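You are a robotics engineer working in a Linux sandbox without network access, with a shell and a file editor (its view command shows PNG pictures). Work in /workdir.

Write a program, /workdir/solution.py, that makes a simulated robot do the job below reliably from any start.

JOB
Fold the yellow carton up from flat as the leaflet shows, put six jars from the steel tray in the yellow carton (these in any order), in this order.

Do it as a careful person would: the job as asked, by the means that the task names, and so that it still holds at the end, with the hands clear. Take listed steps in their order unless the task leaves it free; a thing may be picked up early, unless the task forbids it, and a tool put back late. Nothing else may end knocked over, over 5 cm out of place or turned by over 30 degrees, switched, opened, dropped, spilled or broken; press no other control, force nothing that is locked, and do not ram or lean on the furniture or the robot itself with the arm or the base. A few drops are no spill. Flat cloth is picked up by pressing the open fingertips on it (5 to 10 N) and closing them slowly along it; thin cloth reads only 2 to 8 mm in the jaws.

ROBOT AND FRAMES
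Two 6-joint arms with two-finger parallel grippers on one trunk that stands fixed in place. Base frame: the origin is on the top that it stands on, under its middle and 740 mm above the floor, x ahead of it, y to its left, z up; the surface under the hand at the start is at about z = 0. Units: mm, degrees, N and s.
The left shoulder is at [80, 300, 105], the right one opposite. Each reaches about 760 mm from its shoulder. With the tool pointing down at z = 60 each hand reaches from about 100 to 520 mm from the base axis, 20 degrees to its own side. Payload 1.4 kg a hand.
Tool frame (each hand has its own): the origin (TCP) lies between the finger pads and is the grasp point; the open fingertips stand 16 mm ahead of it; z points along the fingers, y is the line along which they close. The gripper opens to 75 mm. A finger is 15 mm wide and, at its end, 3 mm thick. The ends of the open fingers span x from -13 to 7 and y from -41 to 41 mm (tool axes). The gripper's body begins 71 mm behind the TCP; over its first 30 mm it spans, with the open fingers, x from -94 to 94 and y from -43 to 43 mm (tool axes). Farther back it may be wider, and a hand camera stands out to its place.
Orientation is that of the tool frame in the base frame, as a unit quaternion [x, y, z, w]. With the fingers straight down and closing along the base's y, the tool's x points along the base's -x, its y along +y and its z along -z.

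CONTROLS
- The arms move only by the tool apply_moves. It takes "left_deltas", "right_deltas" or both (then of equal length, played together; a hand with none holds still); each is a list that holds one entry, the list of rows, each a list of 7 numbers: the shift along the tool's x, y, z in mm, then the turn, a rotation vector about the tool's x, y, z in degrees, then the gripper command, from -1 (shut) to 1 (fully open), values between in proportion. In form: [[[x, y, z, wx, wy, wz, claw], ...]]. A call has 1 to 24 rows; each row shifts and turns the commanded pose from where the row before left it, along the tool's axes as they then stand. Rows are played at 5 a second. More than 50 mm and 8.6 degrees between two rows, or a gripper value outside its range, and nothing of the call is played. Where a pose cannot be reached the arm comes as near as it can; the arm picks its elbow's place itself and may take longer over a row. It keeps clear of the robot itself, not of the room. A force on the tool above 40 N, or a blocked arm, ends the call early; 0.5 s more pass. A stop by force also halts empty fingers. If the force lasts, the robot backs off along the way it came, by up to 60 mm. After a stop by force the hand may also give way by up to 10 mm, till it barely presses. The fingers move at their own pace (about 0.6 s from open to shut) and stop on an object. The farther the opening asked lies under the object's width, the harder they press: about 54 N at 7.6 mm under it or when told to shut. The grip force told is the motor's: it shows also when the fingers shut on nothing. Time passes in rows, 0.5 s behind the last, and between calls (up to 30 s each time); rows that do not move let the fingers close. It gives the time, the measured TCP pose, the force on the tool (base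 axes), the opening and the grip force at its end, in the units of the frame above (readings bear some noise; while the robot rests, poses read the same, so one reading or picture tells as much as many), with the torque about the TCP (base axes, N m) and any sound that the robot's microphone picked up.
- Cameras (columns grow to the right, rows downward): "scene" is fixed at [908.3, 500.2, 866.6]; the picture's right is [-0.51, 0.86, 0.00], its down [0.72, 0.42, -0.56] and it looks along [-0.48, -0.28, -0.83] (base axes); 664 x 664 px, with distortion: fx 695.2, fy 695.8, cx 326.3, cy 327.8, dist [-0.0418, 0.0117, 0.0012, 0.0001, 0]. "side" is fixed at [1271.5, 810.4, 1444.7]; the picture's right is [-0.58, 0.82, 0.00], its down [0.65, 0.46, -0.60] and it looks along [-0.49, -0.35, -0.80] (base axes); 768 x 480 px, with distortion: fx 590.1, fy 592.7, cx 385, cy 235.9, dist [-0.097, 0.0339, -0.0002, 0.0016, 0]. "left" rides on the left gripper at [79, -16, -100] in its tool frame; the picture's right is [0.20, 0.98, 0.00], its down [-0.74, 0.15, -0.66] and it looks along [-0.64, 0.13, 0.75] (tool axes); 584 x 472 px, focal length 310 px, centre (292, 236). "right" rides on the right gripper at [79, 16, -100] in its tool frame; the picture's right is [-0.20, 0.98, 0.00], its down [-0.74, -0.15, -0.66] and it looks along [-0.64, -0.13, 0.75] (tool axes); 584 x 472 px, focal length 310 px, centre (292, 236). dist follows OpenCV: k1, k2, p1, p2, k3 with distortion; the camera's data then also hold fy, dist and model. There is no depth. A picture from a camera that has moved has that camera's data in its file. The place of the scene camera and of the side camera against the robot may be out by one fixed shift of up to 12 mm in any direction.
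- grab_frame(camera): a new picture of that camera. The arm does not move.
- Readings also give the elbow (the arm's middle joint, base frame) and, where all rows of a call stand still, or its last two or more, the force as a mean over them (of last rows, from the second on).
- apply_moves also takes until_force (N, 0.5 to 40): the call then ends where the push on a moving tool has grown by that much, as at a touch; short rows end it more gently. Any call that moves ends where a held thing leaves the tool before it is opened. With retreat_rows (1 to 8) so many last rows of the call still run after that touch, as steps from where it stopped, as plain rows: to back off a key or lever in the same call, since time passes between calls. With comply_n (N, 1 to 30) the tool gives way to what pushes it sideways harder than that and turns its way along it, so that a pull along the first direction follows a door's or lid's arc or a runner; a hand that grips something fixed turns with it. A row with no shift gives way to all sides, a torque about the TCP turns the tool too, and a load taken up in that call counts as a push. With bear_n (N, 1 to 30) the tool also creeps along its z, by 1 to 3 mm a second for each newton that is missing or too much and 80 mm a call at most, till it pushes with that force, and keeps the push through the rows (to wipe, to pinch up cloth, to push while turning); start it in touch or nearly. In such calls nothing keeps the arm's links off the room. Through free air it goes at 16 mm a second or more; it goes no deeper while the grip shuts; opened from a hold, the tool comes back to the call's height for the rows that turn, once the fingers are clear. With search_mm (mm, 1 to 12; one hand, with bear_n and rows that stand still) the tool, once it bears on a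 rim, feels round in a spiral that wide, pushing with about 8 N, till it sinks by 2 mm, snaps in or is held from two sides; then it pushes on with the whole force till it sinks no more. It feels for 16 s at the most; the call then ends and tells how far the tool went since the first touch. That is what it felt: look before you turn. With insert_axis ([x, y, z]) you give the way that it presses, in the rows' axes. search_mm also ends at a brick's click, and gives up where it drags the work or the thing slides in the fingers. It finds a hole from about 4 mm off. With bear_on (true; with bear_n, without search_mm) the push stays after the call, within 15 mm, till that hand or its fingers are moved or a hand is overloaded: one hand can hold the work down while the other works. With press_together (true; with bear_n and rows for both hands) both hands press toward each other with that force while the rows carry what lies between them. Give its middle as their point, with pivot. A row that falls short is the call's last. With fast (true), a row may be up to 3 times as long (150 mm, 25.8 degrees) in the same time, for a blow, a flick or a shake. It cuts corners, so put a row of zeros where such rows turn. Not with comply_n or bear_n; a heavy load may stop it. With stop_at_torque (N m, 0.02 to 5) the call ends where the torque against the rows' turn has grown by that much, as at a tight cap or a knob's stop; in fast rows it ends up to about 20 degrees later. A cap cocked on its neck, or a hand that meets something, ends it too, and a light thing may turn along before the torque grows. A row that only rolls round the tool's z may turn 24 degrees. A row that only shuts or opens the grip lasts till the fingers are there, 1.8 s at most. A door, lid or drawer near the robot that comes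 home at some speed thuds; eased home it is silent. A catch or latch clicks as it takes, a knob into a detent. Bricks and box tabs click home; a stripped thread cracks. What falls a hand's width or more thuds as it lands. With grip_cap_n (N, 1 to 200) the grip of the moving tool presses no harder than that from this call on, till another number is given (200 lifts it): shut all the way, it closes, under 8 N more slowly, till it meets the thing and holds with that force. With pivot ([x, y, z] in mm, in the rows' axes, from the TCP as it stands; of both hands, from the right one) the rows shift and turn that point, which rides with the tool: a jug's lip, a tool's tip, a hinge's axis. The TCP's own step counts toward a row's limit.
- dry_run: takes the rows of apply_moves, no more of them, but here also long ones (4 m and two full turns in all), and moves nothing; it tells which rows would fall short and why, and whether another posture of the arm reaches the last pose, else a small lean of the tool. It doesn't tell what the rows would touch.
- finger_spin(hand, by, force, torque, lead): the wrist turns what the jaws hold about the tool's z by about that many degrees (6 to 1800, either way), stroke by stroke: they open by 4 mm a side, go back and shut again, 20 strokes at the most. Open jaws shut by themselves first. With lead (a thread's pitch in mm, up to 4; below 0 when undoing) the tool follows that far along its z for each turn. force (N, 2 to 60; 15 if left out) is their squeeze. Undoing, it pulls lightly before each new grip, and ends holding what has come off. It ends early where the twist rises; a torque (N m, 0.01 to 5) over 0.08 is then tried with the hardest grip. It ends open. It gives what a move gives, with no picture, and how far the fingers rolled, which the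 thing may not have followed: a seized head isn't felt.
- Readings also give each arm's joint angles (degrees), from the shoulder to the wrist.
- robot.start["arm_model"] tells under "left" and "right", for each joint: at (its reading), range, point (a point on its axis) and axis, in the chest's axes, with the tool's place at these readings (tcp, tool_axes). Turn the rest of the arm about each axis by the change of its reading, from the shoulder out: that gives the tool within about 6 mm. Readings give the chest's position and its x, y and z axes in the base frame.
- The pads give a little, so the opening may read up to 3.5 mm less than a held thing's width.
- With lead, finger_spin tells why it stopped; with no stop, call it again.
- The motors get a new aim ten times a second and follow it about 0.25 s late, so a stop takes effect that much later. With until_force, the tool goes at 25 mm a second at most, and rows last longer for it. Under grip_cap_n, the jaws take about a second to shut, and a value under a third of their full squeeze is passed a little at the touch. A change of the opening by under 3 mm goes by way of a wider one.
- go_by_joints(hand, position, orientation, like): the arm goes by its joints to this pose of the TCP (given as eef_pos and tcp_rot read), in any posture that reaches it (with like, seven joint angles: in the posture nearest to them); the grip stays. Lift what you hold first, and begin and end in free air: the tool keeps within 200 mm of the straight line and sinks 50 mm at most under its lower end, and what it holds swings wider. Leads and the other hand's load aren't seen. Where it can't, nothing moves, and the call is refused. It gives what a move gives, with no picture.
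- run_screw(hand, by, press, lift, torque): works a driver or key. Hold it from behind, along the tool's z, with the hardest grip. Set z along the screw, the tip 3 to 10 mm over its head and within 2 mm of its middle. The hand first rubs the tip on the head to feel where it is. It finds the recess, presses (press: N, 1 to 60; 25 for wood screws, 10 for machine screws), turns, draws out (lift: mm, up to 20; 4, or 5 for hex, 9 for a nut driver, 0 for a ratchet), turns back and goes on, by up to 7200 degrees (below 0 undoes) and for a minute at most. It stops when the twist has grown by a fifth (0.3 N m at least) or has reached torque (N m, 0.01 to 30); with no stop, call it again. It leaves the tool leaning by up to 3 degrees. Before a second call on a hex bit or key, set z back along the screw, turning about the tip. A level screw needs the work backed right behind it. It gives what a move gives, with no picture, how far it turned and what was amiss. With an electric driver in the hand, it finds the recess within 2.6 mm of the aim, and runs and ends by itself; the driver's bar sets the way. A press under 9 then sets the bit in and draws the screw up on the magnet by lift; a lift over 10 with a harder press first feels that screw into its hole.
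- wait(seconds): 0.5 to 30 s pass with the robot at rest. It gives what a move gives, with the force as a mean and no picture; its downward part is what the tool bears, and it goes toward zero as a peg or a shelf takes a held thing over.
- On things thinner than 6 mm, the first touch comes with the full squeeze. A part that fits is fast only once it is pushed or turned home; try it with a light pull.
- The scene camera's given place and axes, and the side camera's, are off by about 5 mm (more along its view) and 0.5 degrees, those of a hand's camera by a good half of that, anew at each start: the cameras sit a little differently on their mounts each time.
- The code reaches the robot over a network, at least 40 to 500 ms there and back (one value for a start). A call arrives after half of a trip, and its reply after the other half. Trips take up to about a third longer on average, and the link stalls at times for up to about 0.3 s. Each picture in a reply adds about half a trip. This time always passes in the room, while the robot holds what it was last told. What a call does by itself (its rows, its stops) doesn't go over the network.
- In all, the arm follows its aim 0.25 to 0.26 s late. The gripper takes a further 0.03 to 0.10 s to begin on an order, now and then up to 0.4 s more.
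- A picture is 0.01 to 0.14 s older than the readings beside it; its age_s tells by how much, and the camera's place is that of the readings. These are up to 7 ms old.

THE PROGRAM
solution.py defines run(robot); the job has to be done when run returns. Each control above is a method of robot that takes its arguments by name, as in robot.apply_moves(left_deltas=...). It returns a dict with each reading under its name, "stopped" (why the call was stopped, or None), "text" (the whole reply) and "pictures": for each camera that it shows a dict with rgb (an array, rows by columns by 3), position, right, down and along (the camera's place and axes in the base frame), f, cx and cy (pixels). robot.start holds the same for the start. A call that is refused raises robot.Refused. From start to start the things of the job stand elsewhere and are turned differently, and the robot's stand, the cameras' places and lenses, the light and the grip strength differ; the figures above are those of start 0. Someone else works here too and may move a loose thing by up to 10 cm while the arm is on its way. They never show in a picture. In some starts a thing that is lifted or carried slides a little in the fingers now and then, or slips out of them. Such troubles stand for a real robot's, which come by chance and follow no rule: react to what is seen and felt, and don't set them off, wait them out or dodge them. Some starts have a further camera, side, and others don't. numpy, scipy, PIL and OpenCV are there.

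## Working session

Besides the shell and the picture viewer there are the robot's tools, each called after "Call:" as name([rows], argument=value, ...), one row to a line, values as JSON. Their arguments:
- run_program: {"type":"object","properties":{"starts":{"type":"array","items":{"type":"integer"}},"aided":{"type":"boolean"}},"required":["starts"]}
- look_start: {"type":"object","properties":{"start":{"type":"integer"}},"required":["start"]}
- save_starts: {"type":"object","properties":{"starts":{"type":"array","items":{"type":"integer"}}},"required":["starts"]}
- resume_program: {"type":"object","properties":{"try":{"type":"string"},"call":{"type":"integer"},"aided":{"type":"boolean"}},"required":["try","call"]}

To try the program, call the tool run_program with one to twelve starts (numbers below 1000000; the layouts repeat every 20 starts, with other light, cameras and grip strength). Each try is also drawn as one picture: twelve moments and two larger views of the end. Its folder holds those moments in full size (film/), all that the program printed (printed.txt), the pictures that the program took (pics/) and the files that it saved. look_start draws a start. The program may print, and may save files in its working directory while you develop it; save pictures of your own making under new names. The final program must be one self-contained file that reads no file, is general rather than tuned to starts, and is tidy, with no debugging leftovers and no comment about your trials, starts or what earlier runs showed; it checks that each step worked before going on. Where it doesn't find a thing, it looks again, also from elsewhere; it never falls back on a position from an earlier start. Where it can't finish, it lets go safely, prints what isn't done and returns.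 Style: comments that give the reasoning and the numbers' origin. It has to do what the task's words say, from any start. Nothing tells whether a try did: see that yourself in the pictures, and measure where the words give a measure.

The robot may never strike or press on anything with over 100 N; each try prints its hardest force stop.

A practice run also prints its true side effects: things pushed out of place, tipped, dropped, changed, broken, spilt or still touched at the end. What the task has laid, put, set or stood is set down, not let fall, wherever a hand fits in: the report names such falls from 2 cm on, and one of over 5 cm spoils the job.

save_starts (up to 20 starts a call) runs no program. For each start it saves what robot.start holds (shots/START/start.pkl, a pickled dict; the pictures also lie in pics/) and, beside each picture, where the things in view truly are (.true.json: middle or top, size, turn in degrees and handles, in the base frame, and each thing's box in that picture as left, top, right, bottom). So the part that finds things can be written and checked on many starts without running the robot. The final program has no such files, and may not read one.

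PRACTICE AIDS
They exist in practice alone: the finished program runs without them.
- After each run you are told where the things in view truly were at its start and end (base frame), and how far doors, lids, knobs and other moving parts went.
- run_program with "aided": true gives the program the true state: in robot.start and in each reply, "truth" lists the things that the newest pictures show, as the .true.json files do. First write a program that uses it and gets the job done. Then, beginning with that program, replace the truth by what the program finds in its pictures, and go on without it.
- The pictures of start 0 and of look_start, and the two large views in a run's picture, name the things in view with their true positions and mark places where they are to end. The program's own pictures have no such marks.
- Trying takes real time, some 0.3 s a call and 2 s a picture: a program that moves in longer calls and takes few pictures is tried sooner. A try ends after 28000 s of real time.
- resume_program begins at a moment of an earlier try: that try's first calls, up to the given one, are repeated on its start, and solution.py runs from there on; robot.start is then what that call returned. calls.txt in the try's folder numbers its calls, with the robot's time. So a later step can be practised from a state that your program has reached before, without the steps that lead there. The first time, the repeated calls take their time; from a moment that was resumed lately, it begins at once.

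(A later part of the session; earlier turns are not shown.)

```bash
cd /workdir; cat dev/phys.py; cat src/b_arm.py src/c_box.py
```

```text
# my own physics model of the left arm, fingers and carton (from measured numbers)
import os; os.environ['OPENBLAS_NUM_THREADS']='1'
import glob,mujoco
for f in sorted(glob.glob('/workdir/src/[a-y]_*.py')): exec(compile(open(f).read(),f,'exec'))
def S(v,k=.001): return ' '.join(f'{x*k:.6f}' for x in np.ravel(v))
def xml(P,place):
    assets=[]; 
    def mesh(name,pts,extra): assets.append(f'<mesh name="{name}" vertex="{S(pts)}"/>'); return f'<geom type="mesh" mesh="{name}" {extra}/>'
    c=Carton(0,0,0); card='class="card"'
    def box(lo,hi,extra=card): lo,hi=np.minimum(lo,hi),np.maximum(lo,hi); return f'<geom type="box" pos="{S((lo+hi)/2)}" size="{S((hi-lo)/2)}" {extra}/>'
    def body(k,parent,kids=''):
        h=c.hinge(k); n='_'.join(map(str,k)); card='class="card"'+(' contype="7"' if k[0] in('inner','top') else ''); pts=np.array(OUTLINES[k[0]],float)@[h.along,h.out]
        if k[0]=='ear': g=mesh(n,np.vstack([pts-1.5*Z,pts+1.5*Z]),card)
        else:
            if k[0]=='inner': pts=np.array([(-87.5,0),(87.5,INNER)])@[h.along,h.out]
            g=box(pts.min(0)-1.5*Z,pts.max(0)+1.5*Z,card)
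        if k[0]=='inner':
            for v in SIDES: t=np.array(TAB,float)@[v*h.along,h.out]; g+=box(t.min(0)-1.5*Z,t.max(0)+1.5*Z)
        return f'<body name="{n}" pos="{S(h.point-parent)}"><joint name="{n}" axis="{S(np.cross(h.out,h.up),1)}" damping="{.0002 if k[0]=="ear" else .001}" armature="4e-5" frictionloss="{.0005 if k[0]=="ear" else .002}"/>{g}{kids}</body>'
    pt=lambda k:c.hinge(k).point; o=np.zeros(3); a=lambda *x:np.array(x,float)
    fl=box(a(-122,-90,0),a(122,90,3))+box(a(-130.5,-91.5,0),a(130.5,91.5,3),'mass="0" contype="2" conaffinity="0"')
    for u in SIDES:
        fl+=box(a(u*126.7,-90,0),a(u*130.5,90,3))+box(a(u*122,-30.4,0),a(u*126.7,30.4,3))+''.join(box(a(u*122,v*67,0),a(u*126.7,v*90,3)) for v in SIDES)
        fl+=body(('outer',u),o,body(('top',u),pt(('outer',u)),body(('inner',u),pt(('top',u)))))
        fl+=body(('wall',u),o,''.join(body(('ear',w,u),pt(('wall',u))) for w in SIDES))
    fing=''
    for s in SIDES:
        pts=[(x,s*y,z) for xs,z,th in(((-8,7),14,3),((-45,7),-35,14),((-60,7),-62,16)) for x in xs for y in(1,th)]
        fx=f'contype="0" conaffinity="4" priority="2" solimp=".99 .99 .001" friction="{P["muf"]} 0 0"'
        pad=''.join(f'<geom type="capsule" size=".0015" fromto="{S([x,s*1.5,14.5,x2,s*1.5,-45])}" mass="0" {fx}/>' for x,x2 in((-6.5,-40),(5.5,5.5)))
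        fing+=f'<body name="f{s}" gravcomp="1"><joint name="f{s}" type="slide" axis="0 {s} 0" armature=".5" damping="60" range="0 .0376" solreflimit=".004 1" solimplimit=".999 .999 .001"/>'+mesh(f'f{s}',pts,'mass=".05" '+fx)+pad+'</body>'
    balls=''.join(f'<geom type="sphere" pos="{S(b[:3])}" size="{b[3]*.0009}" mass="0" contype="0" conaffinity="4"/>' for b in BALLS)
    J=lambda i,ax:f'<joint name="j{i}" axis="{ax}" armature="{.03 if i<3 else .003}" damping="{5 if i<3 else 1.5}" frictionloss="{P["fr"]*(.5 if i<3 else .06)}"/>'
    I=lambda m,p:f'<inertial mass="{m}" pos="{S(p)}" diaginertia=".002 .002 .002"/>'
    B=lambda p:f'<body gravcomp="1" pos="{S(p)}">'
    armx=(B(BASE)+J(0,'0 0 -1')+I(.3,o)+B([20,0,105])+J(1,'0 1 0')+I(1.4,[0,0,130])+B([0,0,264])+J(2,'0 1 0')+I(1,[120,0,50])+B([245,0,60])+J(3,'0 1 0')+I(.4,o)+B([0,0,-74])+J(4,'1 0 0')+I(.3,o)+B(o)+J(5,'0 0 1')+I(.6,[0,0,-60])+
      f'<body name="tcp" gravcomp="1" pos="{S(DOWN@WRIST_TO_TCP)}" quat="0 0 1 0">'+I(.01,o)+balls+fing+'</body>'*7)
    return f'''<mujoco><compiler angle="radian"/><option timestep=".002" integrator="implicitfast" cone="elliptic" impratio="{P["imp"]}" tolerance="1e-6"/>
<default><geom solref=".004 1" solimp=".997 .997 .001"/><default class="card"><geom density="{P['rho']}" friction="{P['muc']} 0 0" contype="5" conaffinity="1"/></default></default>
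<asset>{''.join(assets)}</asset><worldbody><geom type="box" pos=".4 -.124 -.02" size=".6 .5 .02" contype="4" conaffinity="2" priority="1" friction="{P['mut']} 0 0"/>{armx}
<body name="floor" pos="{S([*place[:2],0])}" euler="0 0 {np.radians(place[2])}"><freejoint/>{fl}</body></worldbody>
<equality><joint joint1="f1" joint2="f-1" solref=".004 1" solimp=".995 .995 .001"/></equality>
<actuator>{''.join(f'<position joint="j{i}" kp="{k*P["k"]}"/>' for i,k in enumerate(STIFFNESS))}<position joint="f1" kp="28400" forcerange="-108 108"/></actuator></mujoco>'''
Q0=np.array([0,0,90,90,90,0.])
def params(rng):
    u=rng.uniform
    return dict(muf=u(1.05,1.4),mut=u(.3,.8),muc=u(.3,.6),rho=u(140,220),fr=u(.6,1.5),k=u(.9,1.1),My=u(.4,.8),hard=u(0,.1),net=u(.05,.5),gd=u(.03,.15),grip=u(.8,1.1),imp=10**u(.5,1.3),top=u(1,1.15))
class Sim:
    Refused=ZeroDivisionError
    def __init__(s,P,carton,q):
        s.P=P; m=s.m=mujoco.MjModel.from_xml_string(xml(P,carton.place)); d=s.d=mujoco.MjData(m)
        s.j=np.array([m.joint('_'.join(map(str,k))).id for k in CREASES]); s.qa=m.jnt_qposadr[s.j]; s.fa=m.joint('floor').qposadr[0] if 0 else 8
        rest=np.array([carton.folds[k] for k in CREASES]); d.qpos[s.qa]=np.radians(rest); s.mx=13+np.maximum(rest,0)/.6; s.off=np.zeros(len(rest))
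        for i,k in enumerate(CREASES):
            if k[0]=='outer' and rest[i]>30: s.mx[i]=93; s.off[i]=rest[i]-48
        s.My=P['My']*.001*np.array([{'wall':255,'ear':48,'outer':185,'top':180*P['top'],'inner':178}[k[0]] for k in CREASES])
        s.q=np.array(q,float); s.p,s.R=forward(s.q); d.qpos[:6]=d.ctrl[:6]=np.radians(s.q-Q0); d.qpos[6:8]=d.ctrl[6]=.0375; s.gap=75.; s.cap=200; s.clicked=set(); s.heard=''; s.hard=0; s.film=[]
        s.fid=[m.body(n).id for n in('tcp','f1','f-1')]; s.run([],[],.3); s.start=s.reply()
    def carton(s):
        x=s.d.qpos[8:15]; R=Rotation.from_quat([*x[4:],x[3]]).as_matrix(); c=Carton(x[0]*1e3,x[1]*1e3,angle(R[1,0],R[0,0]),zip(CREASES,np.degrees(s.d.qpos[s.qa]))); c.R,c.p=R,x[:3]*1e3; c.tilt=np.degrees(np.arccos(min(1,R[2,2]))); return c
    def force(s):
        mujoco.mj_rnePostConstraint(s.m,s.d); return s.d.cfrc_ext[s.fid,3:].sum(0)
    def run(s,qs,gs,T):
        m,d,P=s.m,s.d,s.P; Q=np.radians(np.array([s.q]+qs)-Q0); G=[s.gap]+gs; tt=np.arange(0,T,.01); tq=np.arange(len(Q))*.2+.16
        C=np.column_stack([np.interp(tt,tq,Q[:,i]) for i in range(6)]); GG=np.array(G)[np.clip(np.ceil((tt-P['gd'])/.2).astype(int),0,len(gs))] if P['gd']>.09 else np.interp(tt,tq-.16+P['gd'],G)
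        F=min(s.cap,54*P['grip']); m.actuator_forcerange[6]=[-2*F,108]
        for n in range(len(tt)):
            th=np.degrees(d.qpos[s.qa]); s.mx=np.maximum(s.mx,th); rest=.6*(s.mx-13)+s.off; rng=s.mx-rest; s.off+=.6*np.minimum(0,th-rest+rng)*.05
            m.jnt_stiffness[s.j]=s.My*(1+P['hard']*(s.mx-13)/90)/np.radians(rng); m.qpos_spring[s.qa]=np.radians(rest)
            d.ctrl[:6]=C[n]; d.ctrl[6]+=np.clip(GG[n]/2000-(.004 if GG[n]<.01 else 0)-d.ctrl[6],-.00062,.00062); d.ctrl[6]=max(d.ctrl[6],d.qpos[6]-.0045); mujoco.mj_step(m,d,5)
            if n%5==0:
                for u in SIDES:
                    o,t,i=(th[CREASES.index(k)] for k in end_creases(u))
                    if u not in s.clicked and o>86 and t>(79 if P.get('strict') else 63) and abs(t+i-180)<2: s.clicked.add(u); s.heard+=' heard: click, click'; s.tclick=d.time
                s.fs=.6*getattr(s,'fs',0)+.4*s.force(); f=norm(s.fs); s.hard=max(s.hard,f)
                if n%20==0 and hasattr(s,'spy'): s.spy(s)
                if f>40 and qs: s.q=np.degrees(d.qpos[:6])+Q0; s.p,s.R=forward(s.q); return f'in row {int(tt[n]/.2)+1}: force'
        if qs: s.q,s.gap=qs[-1],gs[-1]
    def reply(s,stop=None):
        p,R=forward(np.degrees(s.d.qpos[:6])+Q0); t=(stop or '')+s.heard; s.heard=''
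        return dict(left_eef_pos=p,left_tcp_rot=Rotation.from_matrix(R).as_quat(),left_finger_gap=s.d.qpos[6]*2000,left_contact_force=s.force(),left_grasp_force=-s.d.actuator_force[6]/2,text=t,stopped=stop,clock=s.d.time)
    def apply_moves(s,left_deltas,grip_cap_n=None):
        s.cap=grip_cap_n or s.cap; qs,gs=[],[]
        for r in left_deltas[0]:
            s.p=s.p+s.R@r[:3]; s.R=s.R@from_rotvec(r[3:6]); qs.append(inverse(s.p,s.R)); gs.append((r[6]+1)*37.5)
        stop=s.run(qs,gs,.2*len(qs)+.5); s.run([],[],s.P['net']*.5+.5*bool(stop)); return s.reply(stop)
    def wait(s,seconds): s.run([],[],min(seconds,1)); return s.reply()
    def section(s,side):
        c=s.carton(); loc=lambda p:(p-c.p)@c.R; h=c.hinge(('outer',side)); inn=c.hinge(('inner',side)); out,up=inn.flap(c.folds['inner',side])
        p,R=forward(np.degrees(s.d.qpos[:6])+Q0); ax=-c.R.T@R[:,2]; lean=angle(ax[2],ax@h.out); sg=np.sign((c.R.T@R[:,1])@h.flap(lean)[1]); g=s.d.qpos[6]*2000
        tips=[loc(p+R@[0,f*sg*g/2,TIP]) for f in(-1,1)]; p0=s.__dict__.setdefault('p0',c.p); F=c.R.T@-s.force()
        T=' '.join(f"{n}(r{(p-inn.point)@out:.0f} n{-(p-inn.point)@up:.0f})" for n,p in zip('AB',tips))
        return f"{s.d.time:.1f} o{c.folds['outer',side]:.0f} t{c.folds['top',side]:.0f} i{c.folds['inner',side]:.0f} L{lean:.0f} g{g:.0f} {T} Ax{-(tips[0]-h.point)@h.out:.0f} z{tips[0][2]:.0f} F[{-F@h.out:.0f},{-F[2]:.0f}] in{-(c.R.T@(c.p-p0))@h.out:.0f}"+(f' T{c.tilt:.0f}' if c.tilt>1 else '')
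class TrueEyes(Eyes):
    def __init__(e,arm,sim,rng,noise):
        e.arm,e.sim,e.rng,e.noise=arm,sim,rng,noise; e.jars=np.zeros((0,2)); e.leaflet=np.array([360,-130.,0]); e.tray=np.array([740,200,0.]); e.edge=376; e.look(None)
    def look(e,guess,creases=()):
        c=e.sim.carton(); n=e.rng.normal; e.carton=Carton(*(c.place+e.noise*n(size=3)*[1.5,1.5,.6]),{k:v+e.noise*1.5*n()*(v>5) for k,v in c.folds.items()})
    def confirm(e): pass

def contacts(s):
    o={}; f=np.zeros(6)
    for i,c in enumerate(s.d.contact):
        mujoco.mj_contactForce(s.m,s.d,i,f); k=s.m.body(s.m.geom_bodyid[c.geom1]).name+'/'+s.m.body(s.m.geom_bodyid[c.geom2]).name; o[k]=o.get(k,0)+f[0]
    return ' '.join(f'{k}:{v:.1f}' for k,v in o.items() if v>.05)
# ---------------------------------------------------------------- the arm

class Way:
    """A waypoint: TCP place and axes, opening, and the force to press with at the fingertips."""

    def __init__(self, p, R, gap=None, force=None):
        self.p, self.R, self.gap, self.force = np.array(p, float), R, gap, force

    def but(self, shift=(0, 0, 0), back=0, gap=None, force=None):
        return Way(self.p + shift - back * self.R[:, 2], self.R, self.gap if gap is None else gap, force)


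def at_tip(tip, R, gap, side=0, force=None):
    """The waypoint that puts one fingertip (side: its sign on the tool's y; 0: their middle) there."""
    return Way(tip - R @ [0, side * gap / 2, TIP], R, gap, force)


class Arm:
    """The left arm, moved in true coordinates: its readings corrected by the joints' zero errors."""

    def __init__(self, robot):
        self.robot = robot
        self.zero, self.shift, self.clicks = np.zeros(6), np.zeros(3), 0
        self.read(robot.start)
        self.aim_q, self.aim_gap = self.q, 75

    def read(self, reply):
        self.reply = reply
        self.q = inverse(np.array(reply["left_eef_pos"], float), Rotation.from_quat(reply["left_tcp_rot"]).as_matrix())
        self.gap = reply["left_finger_gap"]
        self.force = np.array(reply["left_contact_force"], float)
        self.clicks += reply.get("text", "").count("click")

    def pose(self, q):
        p, R = forward(q + self.zero)
        return Way(p + self.shift, R)

    @property
    def now(self):
        return self.pose(self.q)

    @property
    def aim(self):
        return self.pose(self.aim_q)

    def joints(self, p, R):
        return inverse(p - self.shift, R) - self.zero

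    def room(self, ways):
        return margin(self.joints(np.array([w.p for w in ways]), np.array([w.R for w in ways]))).min()

    def eased(self, way):
        """The wrist cannot point down high up or far out: lean the fingers outward till it can.
        Failing that, the nearest pose that the joints allow."""
        out = unit((way.p - BASE) * [1, 1, 0])
        leans = rot(np.cross(out, Z), np.arange(0, 70, 2)) @ way.R
        for pull in (0, 25, 50, 100):
            q = self.joints(way.p - pull * out, leans)
            k = np.minimum(margin(q), 1.5).argmax()
            if margin(q[k]) > -30:
                break
        else:
            raise Trouble("a pose is out of the arm's reach")
        return self.pose(np.clip(q[k], Q_MIN + 1, Q_MAX - 1)).but(gap=way.gap)

    def play(self, ways, insist=False, **options):
        """Goes through the waypoints, joint by joint between them. False if the robot stopped early.
        With insist it goes on where it only stopped because card slid in the jaws."""
        rows, q0, gap = [], self.aim_q, self.aim_gap
        for index, way in enumerate(ways):
            q = self.joints(way.p, way.R)
            if margin(q) < -3:
                raise Trouble("a pose is out of the arm's reach")
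            if way.force is not None:
                q = q + give(q + self.zero, way.force, way.p + TIP * way.R[:, 2] - self.shift)
            q = np.clip(q, Q_MIN + 0.4, Q_MAX - 0.4)
            gap = gap if way.gap is None else float(np.clip(way.gap, 0, 75))
            for n in itertools.count(1):
                qs = np.linspace(q0, q, n + 1)
                poses = [forward(x) for x in qs]
                steps = [np.r_[Ra.T @ (pb - pa), rotvec(Ra.T @ Rb)] for (pa, Ra), (pb, Rb) in zip(poses, poses[1:])]
                if all(norm(s[:3]) < 45 and norm(s[3:]) < 8.55 for s in steps):  # a row's limits
                    break
            rows += [([*map(float, s), gap / 37.5 - 1], x, gap, index) for s, x in zip(steps, qs[1:])]
            q0 = q
        for i in range(0, len(rows), 24):
            part = rows[i:i + 24]
            _, self.aim_q, self.aim_gap, _ = part[-1]
            self.read(self.robot.apply_moves(left_deltas=[[row[0] for row in part]], **options))
            text = self.reply["text"]
            if self.reply["stopped"] or "out of reach" in text:
                row = re.search(r"in row (\d+)", text)
                _, _, self.aim_gap, index = part[min(int(row[1]), len(part)) - 1 if row else -1]
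                self.aim_q = self.q  # the robot has dropped the rest of the command
                return insist and "left the tool" in text and self.play(ways[index:], True, **options)
        return True

    def line(self, a, b, step=25, turn=8):
        """Waypoints along the straight line from a to b."""
        w = rotvec(a.R.T @ b.R)
        n = int(max(1, np.ceil(norm(b.p - a.p) / step), np.ceil(norm(w) / turn)))
        return [Way(a.p + (b.p - a.p) * k / n, a.R @ from_rotvec(w * k / n), b.gap, b.force) for k in range(1, n + 1)]

    def glide(self, a, b, step=25):
        """As line, for free air, where a waypoint may be eased."""
        return [way if self.room([way]) > 0 else self.eased(way) for way in self.line(a, b, step)]

    def route(self, goal, clear):
        """Waypoints to the goal, joint by joint, with the whole hand at least `clear` high on the way."""
        start = self.aim
        qs = np.linspace(self.aim_q, self.joints(goal.p, goal.R), 40)
        if np.isnan(qs).any():
            raise Trouble("a pose is out of the arm's reach")
        ways, last = [], start
        for q in qs[1:-1]:
            way = self.pose(q)
            free = min(norm((way.p - start.p)[:2]), norm((way.p - goal.p)[:2]))
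            free += 0.5 * min(norm(rotvec(start.R.T @ way.R)), norm(rotvec(goal.R.T @ way.R)))
            low = min(lowest(start), lowest(goal))
            way.p[2] += max(0, min(clear, low + 2 * free) - lowest(way))
            way.gap = goal.gap
            ways.append(self.eased(way))
        kept = []
        for way, ahead in zip(ways, ways[1:] + [goal]):
            if norm(ahead.p - last.p) > 44 or norm(rotvec(last.R.T @ ahead.R)) > 8.4:
                kept.append(way)
                last = way
        return kept + [goal]

    def withdraw(self):
        """Opens the fingers and draws them back and up, out of whatever they were at."""
        here = self.now.but(gap=min(75, self.gap + 30))
        back = self.eased(here.but(back=50 * (lowest(here) < 110)))
        up = self.eased(back.but(max(0, 110 - lowest(back)) * Z))
        self.play([here, here] + self.glide(here, back) + self.glide(back, up), insist=True, grip_cap_n=200)

    def wait(self, seconds):
        self.read(self.robot.wait(seconds=seconds))


# The corners of the open fingertips and of the gripper's body, in tool axes, as the task gives them.
HAND = np.array([[x, y, TIP] for x in (-13, 7) for y in (-41, 41)] +
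                [[x, y, -71] for x in (-94, 94) for y in (-43, 43)], float)


def lowest(way):
    return way.p[2] + (HAND @ way.R[2]).min()


# ---------------------------------------------------------------- the carton
# Its frame: origin under the floor's middle, u along the long side, v across, z up.
# The blank's measures (mm) are read off pictures of it lying flat.

CARD = 3
HALF_U, HALF_V = 130.5, 91.5  # the floor, to its creases
WALL, EAR_ROOT, EAR = 52.9, 127.3, 87.3  # a long wall's height and half length; an ear's length
OUTER, TOP, INNER = 53.5, 7, 50.6  # an end: outer wall, the strip on top, inner wall without its tabs
SIDES = (1, -1)
# Each panel's outline: along its crease, and away from it.
OUTLINES = {
    "wall": [(-EAR_ROOT, 0), (EAR_ROOT, 0), (EAR_ROOT, WALL), (-EAR_ROOT, WALL)],
    "ear": [(2.9, 0), (50.5, 0), (46.5, 63), (35.5, EAR), (2.9, EAR)],
    "outer": [(-92.7, 0), (92.7, 0), (92.7, OUTER), (-92.7, OUTER)],
    "top": [(-90, 0), (90, 0), (90, TOP), (-90, TOP)],
    "inner": [(-89, 0), (89, 0), (86.5, INNER), (-86.5, INNER)],
}
TAB = [(32, INNER), (65, INNER), (65, INNER + 3), (32, INNER + 3)]
CREASES = ([("wall", v) for v in SIDES] + [("ear", u, v) for u in SIDES for v in SIDES] +
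           [(name, u) for u in SIDES for name in ("outer", "top", "inner")])


class Hinge:
    """A crease in the carton's frame: a point on it, its direction, and the way the unfolded flap
    points (out) and folds to (up)."""

    def __init__(self, point, along, out, up):
        self.point, self.along, self.out, self.up = np.array(point, float), along, out, up

    def flap(self, deg):
        """The flap's direction and its inner face's normal when folded by deg."""
        return self.out * cos(deg) + self.up * sin(deg), self.up * cos(deg) - self.out * sin(deg)

    def next(self, deg, length):
        """The parallel crease at the far side of the flap."""
        out, up = self.flap(deg)
        return Hinge(self.point + length * out, self.along, out, up)

    def grip(self, deg, radius, place, sign, pitch, gap=0):
        """Fingers astride the flap, their tips `radius` from the crease and `place` along it.
        They may lean along the crease by pitch; sign tells which finger is inside."""
        out, up = self.flap(deg)
        R = tool(self.along * sin(pitch) - out * cos(pitch), sign * up)
        return at_tip(self.point + place * self.along + radius * out, R, gap)


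class Carton:
    """Where the carton lies and how far each crease is folded."""

    def __init__(self, x, y, yaw, folds=None):
        self.place = np.array([x, y, yaw], float)
        self.folds = dict(folds or dict.fromkeys(CREASES, 0.))

    def moved(self, place=None, folds=()):
        return Carton(*(self.place if place is None else place), {**self.folds, **dict(folds)})

    def world(self, points):
        return np.asarray(points, float) @ rot(Z, self.place[2]).T + [*self.place[:2], 0]

    def ways(self, ways):
        """Waypoints in the carton's frame, turned into the base frame."""
        R = rot(Z, self.place[2])
        return [Way(self.world(w.p), R @ w.R, w.gap, None if w.force is None else R @ w.force) for w in ways]

    def hinge(self, crease):
        name, side = crease[:2]
        if name == "wall":
            return Hinge([0, side * HALF_V, CARD / 2], X, side * Y, Z)
        if name == "ear":
            wall = ("wall", crease[2])
            hinge = self.hinge(wall)
            out, up = hinge.flap(self.folds[wall])
            return Hinge(hinge.point + side * EAR_ROOT * X, out, side * X, up)
        if name == "outer":
            return Hinge([side * HALF_U, 0, CARD / 2], Y, side * X, Z)
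        below, length = (("outer", side), OUTER) if name == "top" else (("top", side), TOP)
        return self.hinge(below).next(self.folds[below], length)

    def panels(self):
        """Each panel's corners, in the middle of the card, and its inner face's normal."""
        floor = [[u * HALF_U, v * HALF_V, CARD / 2] for u, v in ((1, 1), (-1, 1), (-1, -1), (1, -1))]
        panels = {("floor",): (np.array(floor), Z)}
        for crease in CREASES:
            hinge = self.hinge(crease)
            out, up = hinge.flap(self.folds[crease])
            panels[crease] = hinge.point + np.array(OUTLINES[crease[0]]) @ [hinge.along, out], up
            for v in SIDES * (crease[0] == "inner"):
                panels["tab", crease[1], v] = hinge.point + np.array(TAB) @ [v * hinge.along, out], up
        return panels

    def rim(self):
        """Points along the edges of the flaps, which hem in the floor, at most 45 mm apart."""
        points = np.vstack([np.linspace(a, b, int(norm(b - a) / 45) + 2)[1:]
                            for name, (corners, _) in self.panels().items() if name[0] not in ("floor", "top", "tab")
                            for a, b in zip(corners, np.roll(corners, 1, 0))])
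        return points[np.sort(np.unique(np.round(points / [14, 14, 30]), axis=0, return_index=True)[1])]

    def walls(self):
        """The finished carton's four walls."""
        return ([Block([*self.world([0, v * HALF_V, 0])[:2], self.place[2]], (HALF_U, 0), 3, 57) for v in SIDES] +
                [Block([*self.world([u * (HALF_U - 3), 0, 0])[:2], self.place[2]], (0, HALF_V), 6, 57) for u in SIDES])
```

```bash
cd /workdir; cat src/d_plan.py src/f_eyes.py src/i_main.py
```

```text
# ---------------------------------------------------------------- room on the table

class Block:
    """An upright thing to keep clear of: a rectangle at a place (x, y, yaw), grown all round by a rounding.
    With lean it slopes back, toward its own -y."""

    def __init__(self, place, half=(0, 0), rounding=0, height=999, lean=0):
        self.place, self.half, self.rounding, self.height, self.lean = place, half, rounding, height, lean

    def distance(self, points):
        x, y, z = points[..., 0] - self.place[0], points[..., 1] - self.place[1], points[..., 2]
        c, s = cos(self.place[2]), sin(self.place[2])
        u, v = abs(c * x + s * y) - self.half[0], abs(c * y - s * x + self.lean * z) - self.half[1]
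        flat = np.hypot(np.maximum(u, 0), np.maximum(v, 0)) + np.minimum(np.maximum(u, v), 0) - self.rounding
        return np.where(z > self.height, np.hypot(np.maximum(flat, 0), z - self.height), flat)


POLE = Block((0, 0, 0), rounding=65)  # the trunk's foot
TURRET = Block(BASE, rounding=52, height=150)  # the arm's own foot and shoulder; only flat card passes under them
# Balls that fill the hand (tool x, y, z and radius): rails, motor, wrist, the camera and its bracket.
BALLS = np.array([(-75, -20, -62, 25), (-75, 20, -62, 25), (-25, -18, -78, 27), (-25, 18, -78, 27), (-44, 0, -115, 42),
                  (-44, 0, -166, 48), (80, -16, -107, 19), (40, -10, -112, 16)], float)
PLACES = np.stack(np.meshgrid(np.arange(190, 481, 10.), np.arange(130, 331, 10.), np.arange(0, 360, 7.5),
                              indexing="ij"), -1)


class Table:
    """The y of the table's left edge, and the things that stand on it."""

    def __init__(self, edge, blocks):
        self.edge, self.blocks = edge, blocks

    def plus(self, blocks):
        return Table(self.edge, self.blocks + blocks)

    def clearance(self, points):
        return np.min([block.distance(points) for block in self.blocks], 0)

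    def hand_room(self, p, R, balls=BALLS):
        """How near (mm) the hand comes to anything, for one pose or arrays of poses."""
        points = p[..., None, :] + balls[:, :3] @ np.swapaxes(R, -1, -2)
        return (np.minimum(self.clearance(points), points[..., 2]) - balls[:, 3]).min(-1)

    def room(self, rim, places):
        """How near (mm) the card's rim comes to anything, for the carton at each of these places."""
        room = np.empty(len(places))
        for i in range(0, len(places), 3000):
            points = placed(rim, places[i:i + 3000])
            turret = TURRET.distance(points)
            turret = np.where(rim[:, 2] > 6, turret, np.maximum(turret, 8))  # flat card may pass, but rather not
            room[i:i + 3000] = np.minimum(self.clearance(points), turret).min(1)
        return np.minimum(room, self.edge - 40 - places[:, 1])  # its weight must stay well over the table


def placed(points, places):
    """Points of a thing's own frame in the base frame, for each of several places."""
    return np.asarray(points, float) @ rot(Z, -places[:, 2]) + (places * [1, 1, 0])[:, None]


def apart(a, b, lever):
    """How far two places differ (mm), a turn counted at that lever."""
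    return norm((a - b)[..., :2]) + np.radians(abs(wrap(a[..., 2] - b[..., 2]))) * lever


def ease(arm, p, R):
    """The joints for these poses, and their margin; less where the hand crowds the arm's own foot."""
    q = arm.joints(p, R)
    crowded = np.minimum(norm(p[..., :2] - BASE[:2]) - 140, norm((p - R @ WRIST_TO_TCP - BASE)[..., :2]) - 90)
    return q, np.minimum(margin(q), crowded / 5)


def reach(arm, table, ways, places):
    """The least margin (degrees, or 3 mm of room for each) over waypoints of the carton's frame, for several places."""
    room, alive, roll = np.full(len(places), 99.), np.arange(len(places)), np.nan
    turns = rot(Z, places[:, 2])
    for way in ways:
        p, R = turns[alive] @ way.p + places[alive] * [1, 1, 0], turns[alive] @ way.R
        q, spare = ease(arm, p, R)
        spare[abs(q[:, 5] - roll) > 120] = -99  # the roll cannot wrap round
        ok = spare > 0
        if way.p[2] > 25:  # lower than that, the hand works beyond the table's edge
            spare[ok] = np.minimum(spare[ok], table.hand_room(p[ok], R[ok], BALLS[[0, 1, 5, 6]]) / 3 + 1)
        room[alive] = np.minimum(room[alive], spare)
        alive, roll = alive[ok], q[ok, 5]
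    return room


def best_style(arm, table, job, styles, places):
    """job(*style) gives waypoints; the style that suits each place best, and the margin it leaves.
    A style's last entry is its pitch, of which less is better."""
    rooms = np.array([reach(arm, table, job(*style), places) for style in styles])
    best = (np.minimum(rooms, 8) - 0.06 * np.abs(np.array(styles)[:, -1:])).argmax(0)
    return best, rooms[best, np.arange(len(places))]


def plan_carry(arm, table, carton, grips, goal_cost):
    """The cheapest way to slide the carton to a good place, as legs of (grip, places).
    goal_cost(places) is infinite where the next step cannot be done."""
    places = PLACES.reshape(-1, 3)
    room = table.room(carton.rim(), places)
    near = apart(places, carton.place, 85)
    keep = np.flatnonzero((room > -12) | ((near < near.min() + 50) & (room > -30)))
    places, room, near, n = places[keep], room[keep], near[keep], len(keep)
    index = np.full(PLACES.shape[:3], -1, np.int32)
    index.flat[keep] = np.arange(n)
    toll = 1 + np.maximum(0, 30 - room) ** 2 / 100 + 50 * (room < 0)  # it brushes past a thing only as a last resort
    padded = np.pad(np.pad(index, ((1, 1), (1, 1), (0, 0)), constant_values=-1), ((0, 0), (0, 0), (1, 1)), "wrap")
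    cells = np.array(np.unravel_index(keep, index.shape)) + 1
    held = [reach(arm, table, [grip, grip.but(back=25)], places) > 3 for grip in grips]
    source, links = n * (len(grips) + 1), []
    for k, ok in enumerate(held, 1):  # layer 0: let go; layer k: held by grip k
        here = np.flatnonzero(ok).astype(np.int32)
        for step in itertools.product((-1, 0, 1), repeat=3):
            there = padded[tuple(cells[:, here] + np.array(step)[:, None])]
            good = (there >= 0) & ok[there] & any(step)
            length = norm(np.array(step) * [10, 10, 15])
            links.append((k * n + here[good], k * n + there[good], length * toll[there[good]]))
        links += [(here, k * n + here, np.full(len(here), 400.)), (k * n + here, here, np.ones(len(here)))]
        first = here[near[here] < near.min() + 15]
        links.append((np.full_like(first, source), k * n + first, 3 * near[first] + 1))
    a, b, cost = map(np.concatenate, zip(*links))
    graph = sparse.csr_matrix((cost, (a, b)), shape=(source + 1, source + 1))
    total, before = csgraph.dijkstra(graph, indices=source, return_predecessors=True)
    goals = np.flatnonzero(np.isfinite(total[:n]) & (room > 0))
    total = total[goals] + goal_cost(places[goals]) + 30 * toll[goals]
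    if not np.isfinite(total).any():
        raise Trouble("there is no room to turn the carton")
    node, path = goals[total.argmin()], []
    while node != source:
        path.insert(0, node)
        node = before[node]
    return [(grips[k - 1], places[[node % n for node in nodes]])
            for k, nodes in itertools.groupby(path, lambda node: node // n) if k]


SHOVE_STEP = 8


def shoved(place, spot, heading, gyration):
    """The places that a flat thing goes through while a finger that sticks to it pushes straight on.
    gyration: the mean distance of its friction from its middle."""
    track = [np.array(place, float)]
    for _ in range(26):
        lever = rot(Z, track[-1][2]) @ spot
        turn = (lever[0] * heading[1] - lever[1] * heading[0]) * SHOVE_STEP / (gyration ** 2 + lever @ lever)
        track.append(track[-1] + [*(heading[:2] * SHOVE_STEP + turn * lever[1::-1] * [1, -1]), np.degrees(turn)])
    return np.array(track)


def plan_shove(place, spots, gyration, blocked, price):
    """The best straight push on one of the spots (point and way to press, in the thing's frame): where
    it begins, the way to press, where it ends, and the place that this gives the thing.
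    blocked(places, fingertips, way to press) and price(places) rate each step of a push."""
    options = []
    for spot, inward in spots:
        start, inward = placed([spot], place[None])[0, 0], rot(Z, place[2]) @ inward
        for slant in (-30, -15, 0, 15, 30):
            heading = rot(Z, slant) @ inward
            track = shoved(place, np.array(spot, float), heading, gyration)
            tips = start + np.arange(len(track))[:, None] * SHOVE_STEP * heading
            steps = np.arange(2, np.append(blocked(track, tips, inward), True).argmax())
            if len(steps):
                costs = price(track[steps]) + 0.5 * steps * SHOVE_STEP + 2 * abs(slant)
                k = steps[costs.argmin()]
                options.append((costs.min(), start, inward, tips[k], track[k]))
    if not options:
        raise Trouble("there is no room to push")
    return min(options, key=lambda option: option[0])[1:]


# ---------------------------------------------------------------- what is known of the scene

# Postures (joint angles) from which the hand camera sees the blank, the table's edge and the leaflet.
# They differ widely in every joint, so that each joint's zero error shows.
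SURVEY = np.array([[-18, 17, 100, 82, 41, 48], [-27, 5, 96, 79, 48, 103], [-25, -5, 80, 80, 50, 90],
                   [-12, -36, 124, 82, 53, 79], [10, -40, 110, 84, 90, 0], [40, 1, 106, 82, 105, -9]], float)
ASIDE = np.array([[-60, -36, 124, 82, 90, 0], [10, -40, 110, 84, 90, 0]], float)  # out of the scene camera's way
END = ("outer", "top", "inner")
# What an end may look like: flat, lifted, sprung back from a roll, half rolled, tucked in.
END_STATES = [(0, 0, 0), (25, 0, 0), (50, 0, 0), (70, 0, 0), (50, 15, 20), (50, 35, 25), (52, 55, 25), (55, 55, 55),
              (75, 70, 50), (90, 80, 100)]


def fold_options(creases):
    """The other ways in which these creases may have been left."""
    if creases[0][0] == "outer":
        return [dict(zip(creases, state)) for state in END_STATES]
    return [{creases[0]: deg} for deg in range(0, 111, 10)]


def end_creases(side):
    return [(name, side) for name in END]


class Eyes:
    """Keeps track of the carton, the jars, the tray, the leaflet and the table's edge."""

    def __init__(self, arm):
        self.arm = arm
        self.errors = {"left": np.zeros(6), "scene": np.zeros(6)}
        self.jars, self.leaflet = np.zeros((0, 2)), None

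    def snap(self, camera="scene"):
        picture = self.arm.robot.grab_frame(camera=camera)["pictures"][camera]
        return View(picture, self.arm.q).mount(self.arm, self.errors[camera])

    def masked(self, view):
        return view.hide(self.arm, self.jars, self.leaflet)

    def go(self, joints):
        way = self.arm.pose(joints).but(gap=75)
        self.arm.play(self.arm.route(way, 130) + [way])

    def find_blank(self, view):
        self.jars = find_lids(view, JAR_TOP)
        blank = coarse_place(self.masked(view), Carton(320, 200, 0), 160, 84)
        return fit_carton(view, coarse_place(view, blank, 40, 6))[0]

    def touch(self, blank):
        """The joints' readings with the shut fingertips resting on the blank."""
        arm = self.arm
        down = at_tip(blank.world([0, 0, CARD]), tool(-Z, Y), 0)
        down = arm.eased(down)
        up = arm.eased(down.but(35 * Z))
        arm.play(arm.route(up, 40) + arm.line(up, down.but(force=-8 * Z), 12) + [down.but(force=-8 * Z)])
        for deeper in (8, 16):
            if arm.now.p[2] < arm.aim.p[2] + 7:  # nothing holds the hand back yet
                arm.play([down.but(-deeper * Z, force=-8 * Z)] * 2)
        joints = arm.q
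        arm.play([up])
        return joints

    def survey(self):
        """Finds everything, and the errors of the arm and the cameras."""
        arm = self.arm
        for _ in range(3):
            blanks, views = [self.find_blank(self.snap())], []
            touches = [self.touch(blanks[0])]
            for k, joints in enumerate(SURVEY):
                self.go(joints)
                views.append(self.masked(self.snap("left")))
                if k in (3, 5):
                    views.append(self.snap())
                    blanks.append(self.find_blank(views[-1]))
            if any(apart(blank.place, blanks[1].place, 150) > 10 for blank in blanks):
                continue  # somebody has moved it meanwhile
            self.carton, self.errors["left"], self.errors["scene"], share = calibrate(arm, views, touches, blanks[1])
            if share > 0.5:
                break
            arm.zero, arm.shift, self.errors = np.zeros(6), np.zeros(3), dict.fromkeys(self.errors, np.zeros(6))
        else:
            raise Trouble("the flat carton was not found")
        self.edge, self.leaflet = find_table_edge(views), find_leaflet(views)
        self.look(self.carton)
        if not len(self.jars):
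            raise Trouble("the jars were not found")
        self.tray = find_tray(self.view, np.median(self.jars, 0), np.arange(0, 180, 3), 100, self.jars)

    def table(self, tray=True, but=None):
        """The things to keep clear of, without the jar that stands at `but`."""
        blocks = [POLE, Block(self.leaflet, (220, 96), lean=0.5, height=270)] + [Block(self.tray, TRAY, 0, RIM)] * tray
        return Table(self.edge, blocks + [Block([*jar, 0], rounding=JAR_RADIUS, height=JAR_TOP) for jar in self.jars
                                          if but is None or norm(jar - but) > 20])

    def match(self, guess, creases=()):
        """The carton in a new picture, and the share of its outline that the picture confirms."""
        view = self.view = self.snap()
        self.jars = find_lids(view, JAR_TOP)
        carton = coarse_place(self.masked(view), guess, 130, 36)
        if creases:
            carton = likeliest(view, fit_carton(view, carton, radii=(6, 3))[0], fold_options(creases))
        loose = {crease: 4 for crease, deg in carton.folds.items() if deg > 5}
        return fit_carton(view, carton, {**loose, **dict.fromkeys(creases, 10)})

    def look(self, guess, creases=()):
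        """Finds the carton again after a step that should have left it as guessed, but may have left these
        creases otherwise. Where the picture does not bear that out, the arm steps aside for another."""
        seen = [self.match(guess, creases)]
        for joints in ASIDE:
            if seen[-1][1] < 0.75:
                self.go(joints)
                seen.append(self.match(guess, creases))
        self.carton, share = max(seen, key=lambda result: result[1])
        if share < 0.5:
            raise Trouble("the carton is not to be made out")

    def confirm(self):
        """Checks, with the hand about to take hold, that the carton still lies where it was seen."""
        carton, share = self.match(self.carton)
        if share > 0.6 and apart(carton.place, self.carton.place, 130) > 9:
            self.carton = carton
            raise Trouble("the carton has been moved")


def run(robot):
    arm = Arm(robot)
    eyes = Eyes(arm)
    stage = "The carton is not folded and the jars are not in it"
    try:
        eyes.survey()
        Folder(arm, eyes).fold()
        stage = "The carton is folded, but the job is not finished"
        Packer(arm, eyes).pack()
    except (Trouble, robot.Refused) as trouble:
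        print(f"{stage}: {trouble}.")
        arm.withdraw()
```

```bash
cd /workdir; cp dev/x.py dev/x0.py; for d in 24 22; do (echo "INNER_DEPTH=$d; INNER_GRIP=INNER-INNER_DEPTH"; cat dev/x0.py) > /tmp/x$d.py; echo == $d; NOISE=2 X=/tmp/x$d.py BAD=4 python3 dev/lock.py 0:80; done
```

```text
== 24
ok 80/80 bad force [12.5 14.  16. ] tries [ 0 80] 126s
== 22
ok 79/80 bad 56 force [12. 15. 18.] tries [ 0 80] 127s
56 o60 t4 i4 g3 r38 | o82 t59 i11 g3 r38 | o87 t56 i38 g-0 r38 | o88 t57 i46 g60 r38 | o89 t54 i114 g15 r32 | o90 t59 i121 g9 r31
```

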